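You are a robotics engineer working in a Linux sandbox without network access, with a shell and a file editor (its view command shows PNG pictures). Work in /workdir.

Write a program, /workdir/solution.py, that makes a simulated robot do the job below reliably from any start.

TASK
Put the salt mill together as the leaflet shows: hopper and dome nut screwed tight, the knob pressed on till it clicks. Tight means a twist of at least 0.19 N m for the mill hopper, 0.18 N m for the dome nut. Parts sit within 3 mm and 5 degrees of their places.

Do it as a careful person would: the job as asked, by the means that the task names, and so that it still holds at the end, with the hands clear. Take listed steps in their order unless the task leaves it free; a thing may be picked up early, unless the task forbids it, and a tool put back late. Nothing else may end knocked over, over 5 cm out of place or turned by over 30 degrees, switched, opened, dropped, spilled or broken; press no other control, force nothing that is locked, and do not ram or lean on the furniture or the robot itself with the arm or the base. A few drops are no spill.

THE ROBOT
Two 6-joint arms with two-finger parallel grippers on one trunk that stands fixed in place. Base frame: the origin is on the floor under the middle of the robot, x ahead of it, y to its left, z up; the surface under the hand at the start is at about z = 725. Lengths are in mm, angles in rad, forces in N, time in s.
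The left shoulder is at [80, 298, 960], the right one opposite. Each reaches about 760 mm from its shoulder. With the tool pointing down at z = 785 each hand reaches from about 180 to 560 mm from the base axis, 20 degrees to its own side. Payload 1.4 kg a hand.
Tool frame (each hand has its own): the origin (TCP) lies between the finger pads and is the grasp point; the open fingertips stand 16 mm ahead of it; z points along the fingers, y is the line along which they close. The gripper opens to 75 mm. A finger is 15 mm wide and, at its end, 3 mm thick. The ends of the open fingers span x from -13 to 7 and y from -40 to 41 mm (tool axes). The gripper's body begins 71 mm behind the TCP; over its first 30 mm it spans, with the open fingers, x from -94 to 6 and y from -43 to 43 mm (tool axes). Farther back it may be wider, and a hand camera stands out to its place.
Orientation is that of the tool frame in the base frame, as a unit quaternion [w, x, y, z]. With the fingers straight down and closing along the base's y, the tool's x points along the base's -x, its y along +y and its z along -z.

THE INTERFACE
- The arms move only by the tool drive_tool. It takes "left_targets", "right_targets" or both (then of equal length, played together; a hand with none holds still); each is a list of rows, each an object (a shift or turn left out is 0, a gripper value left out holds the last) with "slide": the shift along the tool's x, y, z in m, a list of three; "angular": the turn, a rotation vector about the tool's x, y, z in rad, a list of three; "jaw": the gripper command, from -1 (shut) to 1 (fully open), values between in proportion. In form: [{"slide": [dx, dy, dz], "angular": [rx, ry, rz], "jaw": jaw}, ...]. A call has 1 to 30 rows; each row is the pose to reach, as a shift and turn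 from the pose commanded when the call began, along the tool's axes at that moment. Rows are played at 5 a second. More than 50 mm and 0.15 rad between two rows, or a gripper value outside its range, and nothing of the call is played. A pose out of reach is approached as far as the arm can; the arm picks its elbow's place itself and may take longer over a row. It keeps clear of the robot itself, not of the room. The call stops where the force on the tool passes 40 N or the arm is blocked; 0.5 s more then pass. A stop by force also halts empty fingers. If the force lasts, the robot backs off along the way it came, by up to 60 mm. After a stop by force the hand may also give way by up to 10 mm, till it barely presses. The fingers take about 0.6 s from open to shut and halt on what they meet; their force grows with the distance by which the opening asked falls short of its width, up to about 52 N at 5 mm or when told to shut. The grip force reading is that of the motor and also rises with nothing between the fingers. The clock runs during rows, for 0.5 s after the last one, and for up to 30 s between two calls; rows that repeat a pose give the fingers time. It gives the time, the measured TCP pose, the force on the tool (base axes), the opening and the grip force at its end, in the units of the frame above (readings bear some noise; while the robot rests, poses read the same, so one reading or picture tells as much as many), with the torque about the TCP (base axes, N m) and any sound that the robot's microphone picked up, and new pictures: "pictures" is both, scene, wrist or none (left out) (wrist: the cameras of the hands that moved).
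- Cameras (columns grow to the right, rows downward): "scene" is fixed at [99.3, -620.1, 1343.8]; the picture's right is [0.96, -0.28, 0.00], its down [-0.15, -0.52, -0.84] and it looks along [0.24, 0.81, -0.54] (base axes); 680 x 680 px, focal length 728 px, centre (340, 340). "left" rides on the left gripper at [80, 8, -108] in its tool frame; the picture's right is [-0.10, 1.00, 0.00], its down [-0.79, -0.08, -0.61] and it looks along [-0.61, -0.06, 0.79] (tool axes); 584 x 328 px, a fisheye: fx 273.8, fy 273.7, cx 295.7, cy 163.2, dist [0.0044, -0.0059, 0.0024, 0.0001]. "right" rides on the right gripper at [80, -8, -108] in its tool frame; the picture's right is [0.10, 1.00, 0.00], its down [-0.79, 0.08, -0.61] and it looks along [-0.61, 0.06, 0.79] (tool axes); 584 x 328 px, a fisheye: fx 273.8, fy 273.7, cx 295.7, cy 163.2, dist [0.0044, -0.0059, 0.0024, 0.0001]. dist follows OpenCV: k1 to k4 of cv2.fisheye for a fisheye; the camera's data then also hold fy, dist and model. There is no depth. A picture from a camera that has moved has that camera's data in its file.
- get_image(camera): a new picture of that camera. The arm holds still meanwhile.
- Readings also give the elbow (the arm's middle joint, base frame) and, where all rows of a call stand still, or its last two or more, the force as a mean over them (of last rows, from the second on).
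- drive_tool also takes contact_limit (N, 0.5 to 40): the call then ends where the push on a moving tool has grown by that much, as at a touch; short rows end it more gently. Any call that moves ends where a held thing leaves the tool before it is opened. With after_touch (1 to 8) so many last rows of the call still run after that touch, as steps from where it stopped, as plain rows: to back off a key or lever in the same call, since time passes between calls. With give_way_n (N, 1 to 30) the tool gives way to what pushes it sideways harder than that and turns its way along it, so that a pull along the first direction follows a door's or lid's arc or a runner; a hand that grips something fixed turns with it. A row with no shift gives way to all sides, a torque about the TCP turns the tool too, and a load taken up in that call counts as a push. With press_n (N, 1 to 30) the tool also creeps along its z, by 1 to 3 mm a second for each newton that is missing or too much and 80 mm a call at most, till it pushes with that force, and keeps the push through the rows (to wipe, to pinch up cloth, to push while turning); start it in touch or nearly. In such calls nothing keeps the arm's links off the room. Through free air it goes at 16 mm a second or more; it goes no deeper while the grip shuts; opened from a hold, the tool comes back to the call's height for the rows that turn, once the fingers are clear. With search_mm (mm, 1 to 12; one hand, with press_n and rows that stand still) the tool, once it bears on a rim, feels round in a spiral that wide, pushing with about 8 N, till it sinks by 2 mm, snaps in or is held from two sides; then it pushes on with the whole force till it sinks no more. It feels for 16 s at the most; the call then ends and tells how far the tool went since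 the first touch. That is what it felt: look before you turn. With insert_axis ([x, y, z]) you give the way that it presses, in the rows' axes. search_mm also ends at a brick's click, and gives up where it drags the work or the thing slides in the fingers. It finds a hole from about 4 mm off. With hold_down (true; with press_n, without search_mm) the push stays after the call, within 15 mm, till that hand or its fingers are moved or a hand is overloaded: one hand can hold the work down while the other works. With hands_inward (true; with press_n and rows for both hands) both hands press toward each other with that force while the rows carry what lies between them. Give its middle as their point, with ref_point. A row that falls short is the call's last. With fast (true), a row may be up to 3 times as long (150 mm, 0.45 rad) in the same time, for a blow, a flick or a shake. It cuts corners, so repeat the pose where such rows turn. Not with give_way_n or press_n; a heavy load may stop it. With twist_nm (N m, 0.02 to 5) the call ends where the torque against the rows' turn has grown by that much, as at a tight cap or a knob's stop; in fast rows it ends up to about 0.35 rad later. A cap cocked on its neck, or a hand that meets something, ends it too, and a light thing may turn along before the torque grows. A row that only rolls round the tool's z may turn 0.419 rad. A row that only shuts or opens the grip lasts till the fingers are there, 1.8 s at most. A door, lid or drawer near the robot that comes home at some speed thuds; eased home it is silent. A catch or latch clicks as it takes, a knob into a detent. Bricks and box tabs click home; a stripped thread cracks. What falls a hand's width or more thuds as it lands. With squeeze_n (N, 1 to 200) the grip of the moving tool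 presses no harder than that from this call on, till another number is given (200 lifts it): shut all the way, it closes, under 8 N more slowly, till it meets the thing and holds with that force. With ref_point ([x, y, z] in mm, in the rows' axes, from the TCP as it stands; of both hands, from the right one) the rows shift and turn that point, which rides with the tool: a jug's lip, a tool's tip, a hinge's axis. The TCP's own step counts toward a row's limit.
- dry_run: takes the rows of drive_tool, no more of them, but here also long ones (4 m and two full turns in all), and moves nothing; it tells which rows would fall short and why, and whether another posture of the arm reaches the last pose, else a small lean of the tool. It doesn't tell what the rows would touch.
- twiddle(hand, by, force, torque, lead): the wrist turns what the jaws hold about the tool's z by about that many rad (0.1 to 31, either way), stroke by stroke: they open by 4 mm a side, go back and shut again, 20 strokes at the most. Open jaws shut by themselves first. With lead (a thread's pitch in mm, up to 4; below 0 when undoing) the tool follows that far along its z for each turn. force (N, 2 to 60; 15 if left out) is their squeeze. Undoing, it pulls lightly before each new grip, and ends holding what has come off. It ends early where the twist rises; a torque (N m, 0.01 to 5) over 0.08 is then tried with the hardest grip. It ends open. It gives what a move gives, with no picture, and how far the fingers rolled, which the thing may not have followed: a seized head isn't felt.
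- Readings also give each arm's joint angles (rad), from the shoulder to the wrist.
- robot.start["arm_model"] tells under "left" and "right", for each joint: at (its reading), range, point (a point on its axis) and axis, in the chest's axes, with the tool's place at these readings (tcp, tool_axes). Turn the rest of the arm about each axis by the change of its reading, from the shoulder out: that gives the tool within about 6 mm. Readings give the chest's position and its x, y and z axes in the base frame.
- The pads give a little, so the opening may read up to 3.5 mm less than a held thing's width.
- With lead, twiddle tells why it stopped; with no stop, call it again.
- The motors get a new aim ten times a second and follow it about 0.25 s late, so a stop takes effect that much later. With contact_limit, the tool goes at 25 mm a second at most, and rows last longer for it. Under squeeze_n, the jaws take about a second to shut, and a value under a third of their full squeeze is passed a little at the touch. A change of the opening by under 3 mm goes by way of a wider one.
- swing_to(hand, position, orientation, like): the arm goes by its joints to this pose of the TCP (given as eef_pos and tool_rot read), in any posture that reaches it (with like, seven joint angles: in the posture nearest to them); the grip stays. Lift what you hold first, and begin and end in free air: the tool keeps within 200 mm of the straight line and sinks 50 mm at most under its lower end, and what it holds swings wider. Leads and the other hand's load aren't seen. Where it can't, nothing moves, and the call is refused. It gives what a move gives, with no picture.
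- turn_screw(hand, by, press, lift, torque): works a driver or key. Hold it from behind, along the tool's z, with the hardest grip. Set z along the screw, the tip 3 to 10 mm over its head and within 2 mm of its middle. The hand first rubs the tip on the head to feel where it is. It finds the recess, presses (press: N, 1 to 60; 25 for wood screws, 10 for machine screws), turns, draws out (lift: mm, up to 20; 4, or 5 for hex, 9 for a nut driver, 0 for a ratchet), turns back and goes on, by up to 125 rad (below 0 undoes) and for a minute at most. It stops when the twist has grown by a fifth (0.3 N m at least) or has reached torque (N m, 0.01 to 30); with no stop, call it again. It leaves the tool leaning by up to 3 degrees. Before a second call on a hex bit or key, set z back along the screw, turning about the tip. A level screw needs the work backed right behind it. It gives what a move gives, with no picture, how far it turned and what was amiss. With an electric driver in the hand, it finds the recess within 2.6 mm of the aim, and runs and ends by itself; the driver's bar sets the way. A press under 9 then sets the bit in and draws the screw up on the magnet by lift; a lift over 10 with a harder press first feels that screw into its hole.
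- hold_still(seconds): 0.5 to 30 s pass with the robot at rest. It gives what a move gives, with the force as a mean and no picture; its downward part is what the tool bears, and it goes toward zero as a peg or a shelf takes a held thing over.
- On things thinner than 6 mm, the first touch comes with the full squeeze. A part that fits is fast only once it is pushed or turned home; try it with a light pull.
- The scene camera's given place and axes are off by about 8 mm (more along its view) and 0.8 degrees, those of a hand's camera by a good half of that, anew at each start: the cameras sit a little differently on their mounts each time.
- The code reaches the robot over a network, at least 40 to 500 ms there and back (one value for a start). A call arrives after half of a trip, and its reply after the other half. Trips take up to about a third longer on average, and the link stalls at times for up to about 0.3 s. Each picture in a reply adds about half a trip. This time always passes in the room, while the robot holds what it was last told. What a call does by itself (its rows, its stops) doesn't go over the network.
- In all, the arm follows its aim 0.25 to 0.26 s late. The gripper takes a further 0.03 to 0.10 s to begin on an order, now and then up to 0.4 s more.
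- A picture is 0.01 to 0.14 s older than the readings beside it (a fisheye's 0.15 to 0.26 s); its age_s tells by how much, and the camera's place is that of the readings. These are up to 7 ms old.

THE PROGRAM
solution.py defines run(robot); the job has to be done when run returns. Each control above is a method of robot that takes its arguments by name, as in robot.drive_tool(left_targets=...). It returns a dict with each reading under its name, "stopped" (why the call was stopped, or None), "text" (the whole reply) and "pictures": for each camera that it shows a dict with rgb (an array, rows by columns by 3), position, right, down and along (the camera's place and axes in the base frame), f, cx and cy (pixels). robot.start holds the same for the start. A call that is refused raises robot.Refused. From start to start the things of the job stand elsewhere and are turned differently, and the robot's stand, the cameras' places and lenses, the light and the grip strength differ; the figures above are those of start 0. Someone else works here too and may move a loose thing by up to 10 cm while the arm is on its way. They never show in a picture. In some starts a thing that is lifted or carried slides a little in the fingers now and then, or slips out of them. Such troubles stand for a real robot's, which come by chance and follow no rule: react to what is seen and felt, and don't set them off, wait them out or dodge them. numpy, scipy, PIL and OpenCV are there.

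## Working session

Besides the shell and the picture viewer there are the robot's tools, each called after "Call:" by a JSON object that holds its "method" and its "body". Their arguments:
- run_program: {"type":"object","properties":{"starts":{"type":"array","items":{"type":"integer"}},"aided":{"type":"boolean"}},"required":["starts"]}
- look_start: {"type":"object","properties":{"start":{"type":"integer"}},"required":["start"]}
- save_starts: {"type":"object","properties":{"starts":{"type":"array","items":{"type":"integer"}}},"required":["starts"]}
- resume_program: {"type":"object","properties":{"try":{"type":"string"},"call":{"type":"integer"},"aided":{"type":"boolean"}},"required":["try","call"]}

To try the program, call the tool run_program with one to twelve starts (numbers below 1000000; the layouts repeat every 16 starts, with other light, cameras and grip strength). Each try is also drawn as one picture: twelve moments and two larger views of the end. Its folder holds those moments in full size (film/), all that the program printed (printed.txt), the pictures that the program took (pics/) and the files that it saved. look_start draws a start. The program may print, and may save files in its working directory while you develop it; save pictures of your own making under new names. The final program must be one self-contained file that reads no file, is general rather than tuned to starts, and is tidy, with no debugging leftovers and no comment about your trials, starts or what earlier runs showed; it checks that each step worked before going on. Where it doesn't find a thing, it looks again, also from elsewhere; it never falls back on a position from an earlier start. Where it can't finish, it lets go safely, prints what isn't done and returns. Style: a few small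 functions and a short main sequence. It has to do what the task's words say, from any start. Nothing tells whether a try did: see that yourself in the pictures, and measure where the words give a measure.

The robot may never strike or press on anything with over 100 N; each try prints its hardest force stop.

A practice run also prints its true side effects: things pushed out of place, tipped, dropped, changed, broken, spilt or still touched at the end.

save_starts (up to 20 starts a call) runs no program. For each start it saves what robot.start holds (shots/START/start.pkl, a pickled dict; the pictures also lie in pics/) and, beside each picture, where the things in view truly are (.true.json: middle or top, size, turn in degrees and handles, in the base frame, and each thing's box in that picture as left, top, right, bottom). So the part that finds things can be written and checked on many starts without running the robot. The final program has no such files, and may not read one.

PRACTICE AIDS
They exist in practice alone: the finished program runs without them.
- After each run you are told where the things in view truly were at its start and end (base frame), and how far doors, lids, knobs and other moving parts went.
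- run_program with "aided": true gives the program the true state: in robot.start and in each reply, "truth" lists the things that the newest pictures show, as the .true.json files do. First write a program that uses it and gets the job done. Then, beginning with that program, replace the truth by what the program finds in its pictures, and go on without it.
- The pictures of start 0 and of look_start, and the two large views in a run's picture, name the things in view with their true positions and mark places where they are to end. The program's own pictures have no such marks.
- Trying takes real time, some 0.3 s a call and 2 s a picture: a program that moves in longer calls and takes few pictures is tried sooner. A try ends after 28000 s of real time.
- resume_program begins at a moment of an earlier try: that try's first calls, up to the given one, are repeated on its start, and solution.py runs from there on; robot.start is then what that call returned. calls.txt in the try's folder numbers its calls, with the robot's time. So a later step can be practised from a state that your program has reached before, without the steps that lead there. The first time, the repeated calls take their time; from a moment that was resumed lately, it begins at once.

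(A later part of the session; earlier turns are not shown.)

```bash
cd /workdir && cat src/e_find.py src/f_bench.py
```

```text
# ---------------------------------------------------------------- finding things on the table

CELL, MARGIN = 1.5, 90


class Plan:
    """The edges that several views agree on, as maps seen from above, one for each height."""

    def __init__(self, views, low, high):
        self.views, self.maps = views, {}
        self.grid = np.stack(np.meshgrid(*[np.arange(a, b, CELL) for a, b in zip(low, high)], indexing="ij"), -1)

    def edges_at(self, height):
        if height not in self.maps:
            points = np.dstack([self.grid, np.full(self.grid.shape[:2], TABLE + height)])[::4, ::4]
            size = np.array(points.shape[1::-1]) * 4
            stretch = lambda coarse: cv2.warpAffine(coarse.astype(np.float32), np.eye(2, 3) * 4, size, borderMode=cv2.BORDER_REPLICATE)
            total, weights = 0, 0.3
            for view in self.views:
                pixels, offset = stretch(view.pixels(points)), view.pose[:3, 3] - points
                weight = stretch(offset[..., 2] * 300 ** 2 / np.linalg.norm(offset, axis=2) ** 3).clip(0, 2)
                weight *= cv2.remap(view.free, pixels, None, cv2.INTER_NEAREST)
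                tones = cv2.remap(view.tones, pixels, None, cv2.INTER_LINEAR)
                slope = cv2.Sobel(tones, -1, 0, 1) + 1j * cv2.Sobel(tones, -1, 1, 0)
                total = total + weight * (slope ** 2).sum(2) / ((np.abs(slope) ** 2).sum(2) + 9)
                weights = weights + weight
            self.maps[height] = [np.pad(cv2.GaussianBlur(part / weights, (0, 0), 0.8), MARGIN) for part in (total.real, total.imag)]
        return self.maps[height]

    def candidates(self, shape, poses, count):
        """The likeliest places of a shape that rests on the table in one of the given poses."""
        best, which = np.zeros(self.grid.shape[:2], np.float32), np.zeros(self.grid.shape[:2], int)
        for k, pose in enumerate(poses):
            starts, ends = edges_of(shape, pose, np.array([9.0, 5, 3000]), 4.5)
            points, along = (starts + ends) / 2, (ends - starts) @ [1, 1j, 0]
            seen = (np.abs(along) > 1.5) & (distance_to([(shape, pose)], points + SIGHT_LINE * UP) > -0.6).all(0)
            seen &= distance_to([(shape, pose)], points + 9 * UP) > 0.5
            score = np.zeros_like(best)
            for point, way in zip(points[seen], -(along[seen] / np.abs(along[seen])) ** 2):
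                i, j = np.round(point[:2] / CELL).astype(int) + MARGIN
                for edges, factor in zip(self.edges_at(5 * round(point[2] / 5)), (way.real, way.imag)):
                    cv2.scaleAdd(edges[i:i + score.shape[0], j:j + score.shape[1]], factor, score, score)
            score /= seen.sum()
            which[score > best] = k
            best = np.maximum(best, score)
        peaks = np.argwhere((best == cv2.dilate(best, np.ones((13, 13)))) & (best > 0))
        peaks = peaks[np.argsort(-best[tuple(peaks.T)])[:count]]
        return [(best[i, j], moved(poses[which[i, j]], (*self.grid[i, j], TABLE))) for i, j in peaks]

    def discolour(self, shape, pose, views):
        """A penalty for a colour that is not the shape's."""
        if shape.tint is None:
            return 0
        table = np.dstack([self.grid, np.full(self.grid.shape[:2], TABLE)])[::12, ::12].reshape(-1, 3)
        tints = [view.colour(apply(pose, shape.inside)) - view.colour(table[view.sees(table)]) for view in views]
        return max(0, np.linalg.norm(np.median(tints, 0) - shape.tint) - 0.2)


# ---------------------------------------------------------------- the bench: where things are, and ways between them

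# What stands around the work, from the foot of the mill's base: leaflet, shelf, bottles and the neighbouring tables.
SURROUNDINGS = Shape(Hull([(x, y, z) for x, z in ((86, 0), (170, 212), (280, 0)) for y in (-265, 245)]),
                     box((105, 600), (-310, 900), (278, 700)), box((-117, 280), (303, 470), (0, 208)),
                     box((-190, 280), (370, 900), (0, 60)), box((-260, 400), (-800, -288), (-50, 16)),
                     box((-200, 400), (-800, -335), (0, 62)))
TRUNK = Shape(box((-150, 105), (-150, 150), (0, 1080)), box((-150, 90), (-100, 100), (1080, 1400)))
TABLE_LOW, TABLE_HIGH = np.array([-235, -280]), np.array([85, 300])
YAWS = {"base": range(-24, 25, 4), "drawer": range(0, 360, 6), "crank": range(0, 360, 5), "spindle rest": range(0, 90, 6)}
FIRST_LOOKS = ((330, 260, 990, -45, 20, 15), (340, 150, 985, 20, 35, 0), (330, 30, 975, 0, 12, 10),
               (320, 60, 1040, -25, 30, 10), (330, 170, 965, -5, -5, 0))
CLOSER_LOOKS = ((-170, 170, 900, 0, 0, 0), (-180, 30, 890, -15, 5, 10), (-70, 60, 910, -35, 25, 0),
                (-120, 120, 880, 25, 40, -10), (-50, 190, 920, -10, 22, 15), (-110, 180, 900, -70, 15, 0))

# Balls (x, y, z, radius) that fill a finger and the rest of the hand, in the tool's frame.
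FINGER_BALLS = np.array([(x, r, z, r) for z, r, xs in ((14.5, 1.7, (5.5, -2)), (6, 3, (4, -8)), (-4, 4, (3, -6, -15)),
                         (-18, 6, (1, -12, -25)), (-35, 9.5, (-2, -20, -40)), (-50, 13, (-6, -30, -55, -80))) for x in xs])
HAND_BALLS = np.array([(x, y, -75, 20) for x in (-14, -44, -74) for y in (-27, 0, 27)] + [(-88, 0, -94, 20)]
                      + [(-44, 0, z, 33) for z in (-110, -140, -170)] + [(x, 0, -123, 11) for x in (5, 30, 55)]
                      + [(90, y, -120, 19) for y in (-9, 9)])
LINK_BALLS = [(3, (x, 0, z), 37) for x, z in ((-80, 74), (-50, 74), (-60, 35), (0, 0))] + [
    (2, (-60, 0, z), 40) for z in (50, 100, 150, 200)] + [(2, (0, 0, 0), 55)]


def mirrored(side, x, y, z, yaw, pitch, roll, origin=(0, 0)):
    """A pose given for the left hand, for either hand."""
    sign = -SIGN[side]
    return tool((origin[0] + x, origin[1] + sign * y, z), sign * yaw, pitch, sign * roll)


def balls_of(frames, opening):
    """An arm as balls, the fingers' first."""
    hand = np.vstack([(FINGER_BALLS + [0, opening / 2, 0, 0]) * [1, sign, 1, 1] for sign in (-1, 1)] + [HAND_BALLS])
    return np.vstack([np.c_[apply(frames[6], hand[:, :3]), hand[:, 3]]]
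                     + [np.r_[apply(frames[link], centre), radius] for link, centre, radius in LINK_BALLS])


def clearest(views, shape, pose):
    points = apply(pose, shape.inside)
    return sorted(views, key=lambda view: -view.sees(points).mean() / np.linalg.norm(view.pose[:3, 3] - pose[:3, 3]))[:6]


class Bench:
    """What the robot knows of the table, and its ways of looking and moving there."""

    def __init__(self, robot):
        self.arms = {side: Arm(robot, side) for side in SIGN}
        self.poses, self.room = {}, [(TRUNK, np.eye(4))]
        self.sight, self.origin, self.built = None, None, ["base"]

    def things(self, *but):
        return [(SHAPES[name], pose) for name, pose in self.poses.items() if name not in but]

    def other(self, arm):
        return self.arms["left" if arm.side == "right" else "right"]

    def clearance(self, arm, poses, opening, things, theirs=None, load=None):
        """The room that the arm has at each pose of the hand."""
        postures = [arm.frames(np.clip(arm.joints_at(pose), LOWEST - 0.1, HIGHEST + 0.1)) for pose in poses]
        balls = np.array([balls_of(frames, opening) for frames in postures])
        room = distance_to(things + self.room, balls[..., :3], 80)
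        body = slice(2 * len(FINGER_BALLS), None)
        room[:, body] = np.minimum(room[:, body], balls[:, body, 2] - TABLE)
        if theirs is not None:
            room = np.minimum(room, (cdist(balls[..., :3].reshape(-1, 3), theirs[:, :3]) - theirs[:, 3] - 10).min(1).reshape(room.shape))
        room = (room - balls[..., 3]).min(1)
        if load is not None:
            carried = np.array([apply(frames[6], load) for frames in postures])
            room = np.minimum(room, distance_to(things + self.room, carried, 40).min(1) - 2)
        return room

    def travel(self, arm, goal, opening=None):
        """Moves the hand to goal by the clearest of several ways up, over and down."""
        load = apply(arm.grip, SHAPES[arm.held].inside) if arm.held else None
        start, other, ways = arm.pose, self.other(arm), []
        theirs = balls_of(other.frames(other.joints), other.opening)
        for rise, pull in product((0, 40, 90, 150), (0, 90)):
            top = max(start[2, 3], goal[2, 3]) + rise
            corners = [start] + [moved(pose, (-pull, 0, top - pose[2, 3])) for pose in (start, goal)] + [goal]
            for way in [corners] + [[start, goal]] * (rise + pull == 0):
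                poses = [pose for a, b in zip(way, way[1:]) for pose in between(a, b, 28)]
                room = self.clearance(arm, poses, max(opening or 0, arm.opening), self.things(), theirs, load)
                strain = sum(max(0, -slack(arm.joints_at(pose))) for pose in poses)
                ways.append(((np.maximum(28 - room, 0) ** 2).sum() + 3 * len(poses) + 300 * strain, room, poses))
        _, room, poses = min(ways, key=lambda way: way[0])
        if room.min() < min(-3, room[0] - 3):
            raise Trouble("no free way")
        slow_end = between(poses[-2], poses[-1], 10) if len(poses) > 1 else poses
        arm.follow(poses[:-1] + slow_end, opening, rest=2)
        before = arm.readings_at(([start] + poses)[-2])
        arm.learn_friction(before, np.sign(arm.q - before) * (np.abs(arm.q - before) > 0.012))

    def park(self, arm):
        goal = mirrored(arm.side, 300, 350, 1020, 0, 10, 0)
        if np.linalg.norm(goal - arm.pose) > 40:
            self.travel(arm, goal)

    def look(self, arm):
        view = self.sight.locate(arm.picture())
        arm.errors, arm.play = self.sight.errors[arm.side], view.play
        return view

    def pictures_from(self, looks, origin=(0, 0)):
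        views = []
        for arm in self.arms.values():
            self.park(self.other(arm))
            for look in looks:
                poses = [moved(mirrored(arm.side, *look, origin), rise * UP) for rise in range(0, 121, 30)]
                self.travel(arm, poses[self.clearance(arm, poses, 75, self.things()).clip(max=20).argmax()], 75)
                views.append(arm.picture())
        return views

    def calibrate(self, views):
        self.sight = Sight(views)
        for arm in self.arms.values():
            arm.errors = self.sight.errors[arm.side]

    def level(self, views):
        """Corrects the robot's stand so that the things found have their feet on the table."""
        feet = np.array([pose[:3, 3] for name, pose in self.poses.items() if name != "spindle"])
        middle = feet.mean(0)
        slope = np.linalg.lstsq(feet[:, :2] - middle[:2], feet[:, 2] - middle[2], rcond=None)[0]
        change = frame((*middle[:2], TABLE), rot([-slope[1], slope[0], 0])) @ frame(-middle)
        self.poses = {name: upright(apply(change, pose[:3, 3]), heading(pose)) for name, pose in self.poses.items()}
        self.sight.points = apply(change, self.sight.points)
        for item in views + list(self.arms.values()):
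            item.stand = change @ item.stand
        for view in views:
            view.place(self.sight.errors[view.side])

    def find_base(self, views):
        self.calibrate(views)
        if not self.find("base", Plan(views, (300, -200), (720, 300))):
            raise Trouble("the base was not found")
        self.level(views)

    def survey(self):
        """Calibrates both arms by sight, and finds the base and then all other things."""
        views = self.pictures_from(FIRST_LOOKS)
        self.find_base(views)
        self.origin = self.poses["base"][:2, 3]
        self.room.append((SURROUNDINGS, frame((*self.origin, TABLE))))
        views += self.pictures_from(CLOSER_LOOKS, self.origin)
        self.find_base(views)
        self.find_loose(views)
        self.level(views)

    def find_loose(self, views):
        self.poses = {name: self.poses[name] for name in self.built}
        plan = Plan(views, self.origin + TABLE_LOW, self.origin + TABLE_HIGH)
        for name in SHAPES:
            if name not in self.built:
                self.find(name, plan)

    def search(self):
        """Looks over the table again for the loose things."""
        self.find_loose([self.sight.locate(view) for view in self.pictures_from(CLOSER_LOOKS, self.origin)])

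    def find(self, name, plan):
        """Seeks a thing in a plan of the table, by its edges and its colour."""
        shape, others, found = SHAPES[name], self.things(name), []
        if name == "spindle":
            candidates = [(0.5, moved(self.poses["spindle rest"], 6 * UP))]
        else:
            candidates = [(score, pose) for score, pose in plan.candidates(shape, [upright((0, 0, 0), yaw) for yaw in np.radians(YAWS.get(name, [0]))], 24)
                          if distance_to(others, apply(pose, shape.inside), -99).min() > 0]
        for score, pose in candidates[:6]:
            if found and max(merit for merit, _ in found) > 0.6 and score < 0.6 * candidates[0][0]:
                break
            views = clearest(plan.views, shape, pose)
            motion, quality = fit([(shape, pose)], views, np.r_[2, 2, 2, 0, 0, 0.04 * (name in YAWS)], others, pose[:3, 3])
            found.append((quality + score / 2 - plan.discolour(shape, motion @ pose, views), motion @ pose))
        score, pose = max(found, key=lambda pair: pair[0], default=(0, None))
        if score > 0.45:
            self.poses[name] = pose
        return score > 0.45

    def measure(self, names, views, shift=3.0, height=1.2, lean=0.0, spin=0.05, along=()):
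        """Corrects the pose of things, as one body, from views; things named in along go with them. Tells if they are there."""
        spread = np.r_[shift, shift, height, lean, lean, spin * (names[0] in YAWS)]
        motion, quality = fit([(SHAPES[name], self.poses[name]) for name in names], views, spread,
                              self.things(*names) + self.loads(), self.poses[names[0]][:3, 3])
        self.note("measure", names, views, motion, quality)
        if quality > 0.2:
            self.poses.update({name: motion @ self.poses[name] for name in {*names, *along}})
        return quality > 0.2

    def loads(self):
        return [(SHAPES[arm.held], arm.pose @ arm.grip) for arm in self.arms.values() if arm.held]

    def measure_grip(self, arm, views, shift=1.5, lean=0.03):
        """Corrects the pose of the held part in the hand; tells if it is there."""
        hand = views[0].hand
        spread = np.r_[shift, 0.8, shift, 0.008, lean, 0.03 * (arm.held in YAWS)]
        motion, quality = fit([(SHAPES[arm.held], hand @ arm.grip)], views, spread, self.things(), apply(hand, (0, 0, 10)),
                              turn(2, np.radians(tool_angles(hand)[0])))
        self.note("grip", [arm.held], views, motion, quality)
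        if quality > 0.15:
            arm.grip = inverse(hand) @ motion @ hand @ arm.grip
        return quality > 0.15
```

```bash
cd /workdir && cat src/g_hands.py src/h_steps.py
```

```text
# ---------------------------------------------------------------- picking up and putting down

Grip = namedtuple("Grip", "point width opening lift yaws pitches")
ANY, PITCHES = range(0, 360, 15), (20, 27, 34, 41)

# Where the fingertips hold each part, its width there, the opening to come with, the hand's way up and its headings.
GRIPS = {
    "base": Grip((0, 0, 73), 47.4, 68, 30, ANY, PITCHES),
    "drawer": Grip((-22, 0, 22), 56, 75, 40, (0, 180), (27, 34)),
    "burr ring": Grip((0, 0, 10.5), 35.4, 55, 32, ANY, PITCHES),
    "spindle": Grip((0, 0, 52), 12, 36, 35, ANY, PITCHES),
    "hopper": Grip((0, 0, 34), 57.4, 75, 40, ANY, PITCHES),
    "lid": Grip((0, 0, 12.5), 26, 46, 32, ANY, PITCHES),
    "collar": Grip((0, 0, 2.5), 33.2, 53, 30, ANY, PITCHES),
    "crank": Grip((0, 0, 2.5), 24.4, 44, 35, (-40, -20, 0, 20, 40, 140, 160, 180, 200, 220), PITCHES),
    "dome nut": Grip((0, 0, 3), 26.2, 46, 35, ANY, PITCHES),
    "knob": Grip((0, 0, 13), 29.6, 50, 40, ANY, PITCHES),
}
FINGERTIP = np.array([1.5, 0, 16])
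Choice = namedtuple("Choice", "cost arm grasp goal")


def grasp_of(name, yaw, pitch):
    """The hand's pose in the part's frame."""
    return tool(GRIPS[name].point, yaw, pitch) @ frame(-FINGERTIP)


def spun(pose, yaws):
    return [pose @ upright((0, 0, 0), yaw) for yaw in np.radians(yaws)]


class Hands(Bench):
    """Picks parts up and puts them down."""

    def awkwardness(self, arm, name, hand, rise, known):
        """The cost of having the hand at a pose and rise mm above it; over 50 it cannot be done."""
        key = (arm.side, rise, *np.round(hand[:3], 1).ravel() + 0.0)
        if key not in known:
            poses = [hand, moved(hand, rise * UP)]
            joints = [arm.joints_at(pose) for pose in poses]
            free = min(map(slack, joints))
            room = self.clearance(arm, poses, GRIPS[name].opening, self.things(name)).min() if free > 0 else 0
            known[key] = 99 if room < 2 else ((max(0, 16 - room) / 5) ** 2 + (max(0, 0.3 - free) / 0.15) ** 2
                                              + (joints[0][5] / 1.3) ** 2 + ((tool_angles(hand)[1] - 18) / 20) ** 2)
        return known[key]

    def choose(self, name, start, goals, hover=30, known=None, sweep=(0,)):
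        """The best arm and grasp for bringing a part from start to one of the goals."""
        grip, known, best = GRIPS[name], {} if known is None else known, Choice(50, None, None, None)
        for arm, yaw, pitch in product(self.arms.values(), grip.yaws, grip.pitches):
            grasp = grasp_of(name, yaw, pitch)
            cost = self.awkwardness(arm, name, start @ grasp, grip.lift, known)
            for goal in goals if cost < best.cost else ():
                total = cost + max(self.awkwardness(arm, name, moved(pose, 14 * UP) @ grasp, hover - 14, known) for pose in spun(goal, sweep))
                if total < best.cost:
                    best = Choice(total, arm, grasp, goal)
        return best

    def free_spots(self, name, keep_free=()):
        """A few free places on the table for a part, the nearer the better."""
        shape, here = SHAPES[name], self.poses[name][:3, 3]
        low, high = self.origin + TABLE_LOW, self.origin + TABLE_HIGH
        spots = np.array(list(product(np.arange(low[0], high[0], 12), np.arange(low[1], high[1], 12), [TABLE])))
        room = distance_to(self.things(name) + self.room + list(keep_free), spots + 4 * UP, 150)
        room = np.minimum(room, np.minimum(spots[:, :2] - low, high - spots[:, :2]).min(1) + 12) - shape.half[:2].max()
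        merit, chosen = np.minimum(room, 45) - 0.05 * np.linalg.norm(spots - here, axis=1), []
        while len(chosen) < 5 and room[merit.argmax()] > 12:
            chosen.append(spots[merit.argmax()])
            merit[np.linalg.norm(spots - chosen[-1], axis=1) < 50] = -999
        return [upright(spot) @ frame(-shape.middle * [1, 1, 0]) for spot in chosen]

    def pick(self, name, choice):
        """Grips a part that stands on the table."""
        arm, grip = choice.arm, GRIPS[name]
        self.park(self.other(arm))
        self.travel(arm, moved(self.poses[name] @ choice.grasp, grip.lift * UP), grip.opening)
        if not self.measure([name], [self.look(arm)]):
            self.search()
            raise Trouble(f"the {name} had been moved")
        hand = self.poses[name] @ choice.grasp
        arm.go(moved(hand, 6 * UP), 12)
        arm.go(hand, 4)
        arm.settle(hand, FINGERTIP, 1.2, 1.2, tries=6)
        arm.jaws(0, squeeze_n=200)
        if not grip.width - 4.5 < arm.opening < grip.width + 2:
            arm.jaws(grip.opening)
            arm.rise(grip.lift)
            raise Trouble(f"the fingers missed the {name}")
        arm.held, arm.grip = name, inverse(arm.pose) @ self.poses.pop(name)
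        arm.grip[1, 3] -= apply(arm.grip, grip.point)[1]
        self.measure_grip(arm, [self.look(arm)], lean=0.005)

    def ease(self, arm, opening):
        """Takes the push off the hand, then opens it."""
        arm.drive([arm.q + arm.sag + np.clip(arm.aim - arm.q - arm.sag, -FRICTION / 2, FRICTION / 2)])
        arm.jaws(opening)

    def let_go(self, arm, rise=30):
        name = arm.held
        self.poses[name], arm.held = arm.pose @ arm.grip, None
        self.ease(arm, min(75, arm.opening + 16))
        arm.rise(rise)
        return name

    def put_down(self, arm, goal):
        """Stands the held part on the table."""
        self.travel(arm, moved(goal, 22 * UP) @ inverse(arm.grip))
        arm.go(moved(goal, -1.5 * UP) @ inverse(arm.grip), 6)
        name = self.let_go(arm, GRIPS[arm.held].lift)
        self.poses[name] = upright((*self.poses[name][:2, 3], TABLE), heading(self.poses[name]) * (name in YAWS))
        self.measure([name], [self.look(arm)])

    def set_aside(self, name, keep_free=(), then=(), sweep=(0,)):
        """Moves a part to a free place; with then, to one from which it can be brought to one of those goals."""
        known, options, middle = {}, [], frame(SHAPES[name].middle * [1, 1, 0])
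        for spot in self.free_spots(name, keep_free):
            for goal in spun(spot @ middle, range(0, 360, 30)):
                goal = goal @ inverse(middle)
                choice = self.choose(name, self.poses[name], [goal], known=known)
                further = self.choose(name, goal, then, 30, known, sweep).cost if then and choice.arm else 0
                options.append((choice.cost + further, choice))
            if min(cost for cost, _ in options) < 5:
                break
        cost, choice = min(options, key=lambda option: option[0], default=(99, None))
        if choice is None or choice.arm is None:
            raise Trouble(f"there is no way to move the {name}")
        self.pick(name, choice)
        choice.arm.rise(25)
        self.put_down(choice.arm, choice.goal)

    def clear(self, zone, but):
        """Sets aside the parts that stand in a zone."""
        for name in self.standing_in(zone, but):
            self.set_aside(name, zone)

    def standing_in(self, zone, but):
        return [name for name, pose in self.poses.items()
                if name not in but and distance_to(zone, apply(pose, SHAPES[name].inside)).min() < 0]

    def fetch(self, name, goals, hover, keep_free=(), sweep=(0,)):
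        """Picks a part up so that it can be brought to one of the goals; returns the arm and that goal."""
        choice = self.choose(name, self.poses[name], goals, hover, sweep=sweep)
        for bearable in (20, 30, 49):
            if choice.cost > bearable:
                self.set_aside(name, keep_free, [moved(goal, (hover - 30) * UP) for goal in goals], sweep)
                choice = self.choose(name, self.poses[name], goals, hover, sweep=sweep)
        if choice.arm is None:
            raise Trouble(f"the {name} is out of reach")
        self.pick(name, choice)
        choice.arm.rise(25, 6)
        return choice.arm, choice.goal


# ---------------------------------------------------------------- putting the mill together

# For each stacked part, heights of its foot over the base's: where it can catch on the way down, and where it sits.
Fit = namedtuple("Fit", "ledges seat")
FITS = {
    "burr ring": Fit((82,), 72),
    "spindle": Fit((82, 72), 62),
    "hopper": Fit((82,), 78),
    "lid": Fit((183, 171, 149, 127), 122),
    "collar": Fit((183, 171), 148),
    "crank": Fit((183, 171), 157),
    "dome nut": Fit((183,), 172),
    "knob": Fit((177,), 167),
}
SEARCH = [np.zeros(3)] + [radius * turn(2, radius + np.radians(angle))[0] for radius in (1.0, 1.9) for angle in (0, 180, 60, 240, 120, 300)]
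DRAWER_HOME = frame((-5.6, 0, 11.5))
CORRIDOR = Shape(box((-175, -58), (-52, 52), (0, 100)))
ELBOW_ROOM = Shape(box((-95, 80), (-85, 85), (0, 100)))
MILL_WEIGHT, TIGHT = 11.0, 0.36


class Assembly(Hands):
    """The steps of the leaflet."""

    def watch(self, arm, hands, point):
        """Puts the other camera where it sees a point from the side, clear of arm with its hand at any of hands."""
        watcher, options = self.other(arm), []
        busy = np.vstack([balls_of(arm.frames(arm.joints_at(hand)), arm.opening + 16) for hand in hands])
        for away, bearing, rise, aside, pitch in product((185, 215, 250, 290), range(-110, 111, 15), (0.2, 0.45), (-42, -28, 28, 42), (15, 32, 50)):
            pose = tool((0, 0, 0), bearing + aside, pitch)
            eye = point + turn(2, np.radians(bearing)) @ [-away, 0, away * rise]
            pose[:3, 3] = eye - apply(pose, camera_mount(watcher.side)[:3, 3])
            sight = (point - eye) @ (pose @ camera_mount(watcher.side))[:3, :3]
            across = abs(np.sin(np.radians(bearing - tool_angles(hands[0])[0])))
            if -0.45 < sight[1] / sight[2] < (0.25 if abs(aside) > 30 else 0.0):
                options.append((np.hypot(1, rise) * away / (across + 0.05), eye, pose))
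        for _, eye, pose in sorted(options, key=lambda option: option[0]):
            if (slack(watcher.joints_at(pose)) > 0.12 and self.clearance(watcher, [pose], 0, self.things(), busy)[0] > 15
                    and distance_to(hand_shapes(hands[0], arm.opening), np.linspace(eye, point, 20)[:-5]).min() > 0):
                self.travel(watcher, pose, 0)
                return [watcher]
        return []

    def locate_mill(self, views):
        if not self.measure(self.built, views, 2.0, 1.0, spin=0.02):
            raise Trouble("the mill is not where it stood")

    def insert_drawer(self):
        """Slides the drawer half-way in; held askew, it enters with one corner and is then guided by that side."""
        corridor = [(CORRIDOR, self.poses["base"])]
        self.clear(corridor, ("base", "drawer"))
        arm, _ = self.fetch("drawer", [self.poses["base"] @ frame((-100, 0, 10))], 45, corridor)
        rear = lambda x, y, z, yaw: self.poses["base"] @ upright((x, y, z), yaw) @ frame((-39, 0, 0)) @ inverse(arm.grip)
        for side in (1, -1, 1):
            self.travel(arm, rear(-75, 0, 55, 0))
            views = [self.look(arm)]
            self.measure_grip(arm, views)
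            self.locate_mill(views)
            arm.follow(between(arm.pose, rear(-54, -4 * side, 16, -0.14 * side), 8))
            arm.go(rear(-54, -4 * side, 10, -0.14 * side), 2)
            arm.settle(rear(-54, -4 * side, 10, -0.14 * side), apply(arm.grip, (39, 0, 0)), 1.5, 1.2, 4)
            self.note("rear", ["drawer"], apply(inverse(self.poses["base"]) @ arm.pose @ arm.grip, (39, 0, 0)))
            way = [arm.pose] + [rear(x, y * side, 9, yaw * side) for x, y, yaw in
                                ((-43, -4, -0.14), (-42, 4, -0.14), (-34, 3, -0.07), (-25, 0, 0))]
            arm.follow([pose for a, b in zip(way, way[1:]) for pose in between(a, b, 2.5)])
            self.note("rear", ["drawer"], apply(inverse(self.poses["base"]) @ arm.pose @ arm.grip, (39, 0, 0)))
            if apply(inverse(self.poses["base"]) @ arm.pose @ arm.grip, (39, 0, 0))[0] > -37:
                break
            arm.go(rear(-65, 0, 14, 0), 5)
        else:
            raise Trouble("the drawer does not enter its bay")
        arm.go(rear(-4, 0, 10, 0), 4)
        self.note("rear", ["drawer"], apply(inverse(self.poses["base"]) @ arm.pose @ arm.grip, (39, 0, 0)))
        self.let_go(arm, 45)
        self.poses["drawer"] = self.poses["base"] @ frame(((inverse(self.poses["base"]) @ self.poses["drawer"])[0, 3], 0, 10))
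        self.built.append("drawer")

    def drawer_gap(self, arm):
        """How far the drawer stands out, by sight."""
        views = [self.look(arm)]
        self.measure(["base"], views, 2, 0.5, spin=0.02, along=self.built)
        motion, quality = fit([(SHAPES["drawer"], self.poses["drawer"])], views, np.r_[4, 0.3, 0.2, 0, 0, 0.003],
                              self.things("drawer"), self.poses["drawer"][:3, 3], self.poses["base"][:3, :3])
        self.poses["drawer"] = motion @ self.poses["drawer"]
        self.note("drawer", ["drawer"], views, motion, quality)
        return (inverse(self.poses["base"] @ DRAWER_HOME) @ self.poses["drawer"])[0, 3] * -1

    def shut_drawer(self):
        """Pushes the drawer home by its knob."""
        behind = lambda gap, up=0: self.poses["base"] @ DRAWER_HOME @ tool((-67 - gap, 0, 19 + up), 0, 32) @ frame(-FINGERTIP)
        gap = -(inverse(self.poses["base"] @ DRAWER_HOME) @ self.poses["drawer"])[0, 3]
        arm = max(self.arms.values(), key=lambda arm: slack(arm.joints_at(behind(gap))))
        self.park(self.other(arm))
        for _ in range(3):
            self.travel(arm, behind(gap + 14, 40), 60)
            gap = self.drawer_gap(arm)
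            if gap < 1.2:
                return
            arm.jaws(0)
            arm.go(behind(gap + 12), 10)
            arm.go(behind(6), 5)
            arm.go(behind(-2), 2, force=self.poses["base"][:3, 0] * 1.5)
            self.note("pushed", ["drawer"], (inverse(behind(0)) @ arm.pose)[:3, 3])
            self.poses["drawer"], gap = self.poses["base"] @ DRAWER_HOME, 0
            arm.go(behind(14), 6)
        raise Trouble("the drawer does not go home")

    def draw_near(self):
        """Slides the base, with most of its weight on the hand, to where both arms can work above it."""
        start, options = self.poses["base"], []
        for x, y in product(min(self.origin[0] - 40, 460) - np.array([0, 15]), range(-45, 46, 15)):
            way = [upright(spot) for spot in np.linspace(start[:3, 3], (x, y, TABLE), 6)]
            zone = [(ELBOW_ROOM, pose) for pose in way[1:]]
            names = self.standing_in(zone, self.built)
            options.append((len(names) + 50 * ("spindle rest" in names) + abs(y) / 30 + np.linalg.norm(way[-1] - start) / 100, zone))
        zone = min(options, key=lambda option: option[0])[1]
        self.clear(zone, self.built + ["spindle rest", "spindle"])
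        goal, drawer = zone[-1][1], inverse(self.poses["base"]) @ self.poses["drawer"]
        choice = self.choose("base", self.poses["base"], [goal])
        if choice.arm is None:
            raise Trouble("the base is out of reach")
        arm = choice.arm
        self.pick("base", choice)
        hand = arm.pose
        for share in (0.25, 0.5, 0.75, 1):
            arm.drive([arm.readings_at(hand) + arm.lead(arm.q, share * MILL_WEIGHT * UP)] * 2)
        self.note("lifted", ["base"], arm.pose[:3, 3] - hand[:3, 3])
        arm.go(goal @ inverse(arm.grip), 6, force=MILL_WEIGHT * UP)
        self.note("slid", ["base"], (arm.pose @ arm.grip)[:3, 3] - goal[:3, 3], tilt(arm.pose @ arm.grip))
        rest = arm.readings_at(upright((*(arm.pose @ arm.grip)[:2, 3], TABLE)) @ inverse(arm.grip))
        arm.drive(list(np.linspace(arm.aim, rest, 9)[1:]) + [rest])
        self.let_go(arm, 45)
        self.poses["base"] = upright((*self.poses["base"][:2, 3], TABLE), heading(self.poses["base"]))
        self.poses["drawer"] = self.poses["base"] @ drawer
        self.measure(self.built, [self.look(arm)], 4)

    def place(self, name, height):
        """Where a part's foot is in line with its place, at a height over the base's foot."""
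        anchor = self.poses["base"] if "spindle" not in self.built or name == "hopper" else self.poses["spindle"]
        start = apply(self.poses["crank"], (70, 0, 0)) if name == "knob" else anchor[:3, 3]
        return start + anchor[:3, 2] * (self.poses["base"][2, 3] + height - start[2])

    def height_of(self, pose):
        return pose[2, 3] - self.poses["base"][2, 3]

    def sight_in(self, arm, eyes):
        """Measures the mill, its spindle and the held part in new pictures."""
        views = [self.look(eye) for eye in eyes]
        if "spindle" in self.built:
            self.poses["spindle"] = moved(self.poses["base"], FITS["spindle"].seat * UP)
        self.locate_mill(views)
        if "hopper" in self.built:
            self.measure(["spindle"], views, 0.4, 0.3, 0.012 if "lid" in self.built else 0.004, along=self.built[6:])
        if not self.measure_grip(arm, views):
            raise Trouble(f"the {arm.held} is not seen in the hand")

    def offer(self, name, yaws=ANY, sweep=(0,)):
        """Fetches a part and holds it over its place; returns the arm, the hand's pose by height, and the arms that look on."""
        ledges, seat = FITS[name]
        over = 18 + max(self.height_of(self.poses[part]) + SHAPES[part].high[2] for part in self.built)
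        arm, goal = self.fetch(name, spun(upright(self.place(name, seat), heading(self.poses["base"])), yaws), over - seat,
                               [(ELBOW_ROOM, self.poses["base"])], sweep)
        hand = lambda height, yaw=0: upright(self.place(name, height), heading(goal) + yaw) @ inverse(arm.grip)
        self.travel(arm, hand(over))
        return arm, hand, [arm] + self.watch(arm, [hand(over), hand(ledges[0]), hand(seat)], self.place(name, ledges[0] - 10))

    def pass_ledge(self, arm, hand, ledge, eyes):
        """Lines the held part up over a ledge and dips it past; where it catches, it tries again a little aside."""
        if self.height_of(arm.pose @ arm.grip) > ledge + 9:
            arm.go(hand(ledge + 7), 6)
        self.sight_in(arm, eyes)
        for count, offset in enumerate(SEARCH):
            arm.settle(moved(hand(ledge), offset), arm.grip[:3, 3], gap=3)
            if count % 3 == 0:
                self.sight_in(arm, eyes)
                arm.settle(moved(hand(ledge), offset), arm.grip[:3, 3], gap=3)
            self.note("over", [arm.held], ledge, offset, ((arm.pose - hand(ledge)) @ arm.grip)[:3, 3])
            for depth in (9, 6):
                arm.dip(depth)
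                self.note("dipped", [arm.held, "spindle"], ((arm.pose - hand(ledge)) @ arm.grip)[:3, 3])
                if self.height_of(arm.pose @ arm.grip) < ledge - 2:
                    return
            arm.dip(-3)
        raise Trouble(f"the {arm.held} catches on its way down")

    def lower(self, arm, seat):
        """Lowers the held part straight down to its seat; returns by how much it stays short."""
        hand, short = arm.pose, lambda: self.height_of(arm.pose @ arm.grip) - seat
        depth = short()
        for _ in range(4):
            before = short()
            arm.go(moved(hand, (max(before - 14, -3) - depth) * UP), 3)
            self.note("lowered", [arm.held], short(), (arm.pose - hand)[:2, 3])
            if short() < 0.5 or short() > before - 1:
                break
        return short()

    def leave(self, arm, eyes):
        """Lets go of a part on the mill and tells at what height it is seen."""
        name = self.let_go(arm, 25)
        self.poses[name] = upright(self.place(name, FITS[name].seat), heading(self.poses[name]))
        self.built.append(name)
        views = [self.look(eye) for eye in eyes]
        self.measure(self.built[:-1], views, 2.0, 1.0, spin=0.02, along=[name])
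        self.measure([name], views, 0.6, 3, 0.02)
        return self.height_of(self.poses[name])

    def stack(self, name):
        arm, hand, eyes = self.offer(name)
        for ledge in FITS[name].ledges:
            self.pass_ledge(arm, hand, ledge, eyes)
        self.lower(arm, FITS[name].seat)
        self.note("height", [name], self.leave(arm, eyes))

    def strokes(self, name, height):
        """An arm, its poses round a part on the mill's axis by heading, and the headings that a stroke can span."""
        options, spot, yaws = [], self.place(name, 0), np.arange(-130, 131, 10)
        for arm, pitch in product(self.arms.values(), (15, 20, 25, 30)):
            hand = lambda yaw, rise=0, pitch=pitch: tool(spot + (height + rise) * UP, yaw, pitch) @ frame(-FINGERTIP)
            free = self.clearance(arm, list(map(hand, yaws)), GRIPS[name].opening, self.things(name)) > 4
            free &= [slack(arm.joints_at(hand(yaw))) > 0.12 for yaw in yaws]
            ahead = np.degrees(np.arctan2(*(spot - shoulder(arm.side))[1::-1]))
            span = [min(60, np.abs(yaws - ahead)[~free & (sign * (yaws - ahead) > -10)].min(initial=99) - 10) for sign in (-1, 1)]
            options.append((sum(span) - 2 * pitch - 99 * (min(span) < 12), arm, hand, ahead + span[1], ahead, ahead - span[0]))
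        return max(options, key=lambda option: option[0])[1:]

    def tighten(self, arm, hand, yaw):
        """Turns on in small steps; tells if the torque that the wrist's springs show has reached TIGHT."""
        arm.go(hand(yaw - 2), 2)
        for _ in range(25):
            frames = arm.frames(arm.joints)
            share = np.linalg.solve(jacobian(arm.side, frames, apply(frames[6], FINGERTIP)), -np.eye(6)[5])
            torque = (share * STIFFNESS * (arm.aim - arm.q - np.sign(share) * FRICTION))[4:].sum()
            self.note("torque", [], torque, tool_angles(arm.pose)[0], share * 100, (arm.aim - arm.q) * 1000)
            if torque > TIGHT:
                return True
            arm.drive([arm.aim + share * np.clip((TIGHT + 0.08 - torque) / STIFFNESS[5], 0.012, 0.03)] * 2)
        return False

    def screw(self, name, height, squeeze):
        """Runs a part down its thread with light strokes, then tightens it."""
        arm, hand, first, ahead, last = self.strokes(name, height)
        opening, start = GRIPS[name].opening, first
        self.note("strokes", [name], first, ahead, last, tool_angles(hand(0)))
        self.park(self.other(arm))
        self.travel(arm, hand(first, 25), opening)
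        self.look(arm)
        for _ in range(20):
            arm.go(hand(start), 6)
            arm.settle(hand(start), FINGERTIP, 1.5, 2, 3)
            arm.jaws(0, squeeze_n=squeeze if start == first else 200)
            if start == first:
                try:
                    arm.follow([hand(yaw, -1) for yaw in np.arange(first - 6, last - 1, -6)], force=-2 * UP, twist_nm=0.15)
                except Trouble:
                    start = ahead + 10
                self.note("stroke", [name], arm.opening)
            elif self.tighten(arm, hand, start):
                break
            else:
                start = first
            self.ease(arm, opening)
        else:
            raise Trouble(f"the {name} does not get tight")
        self.ease(arm, opening)
        arm.rise(30)
```

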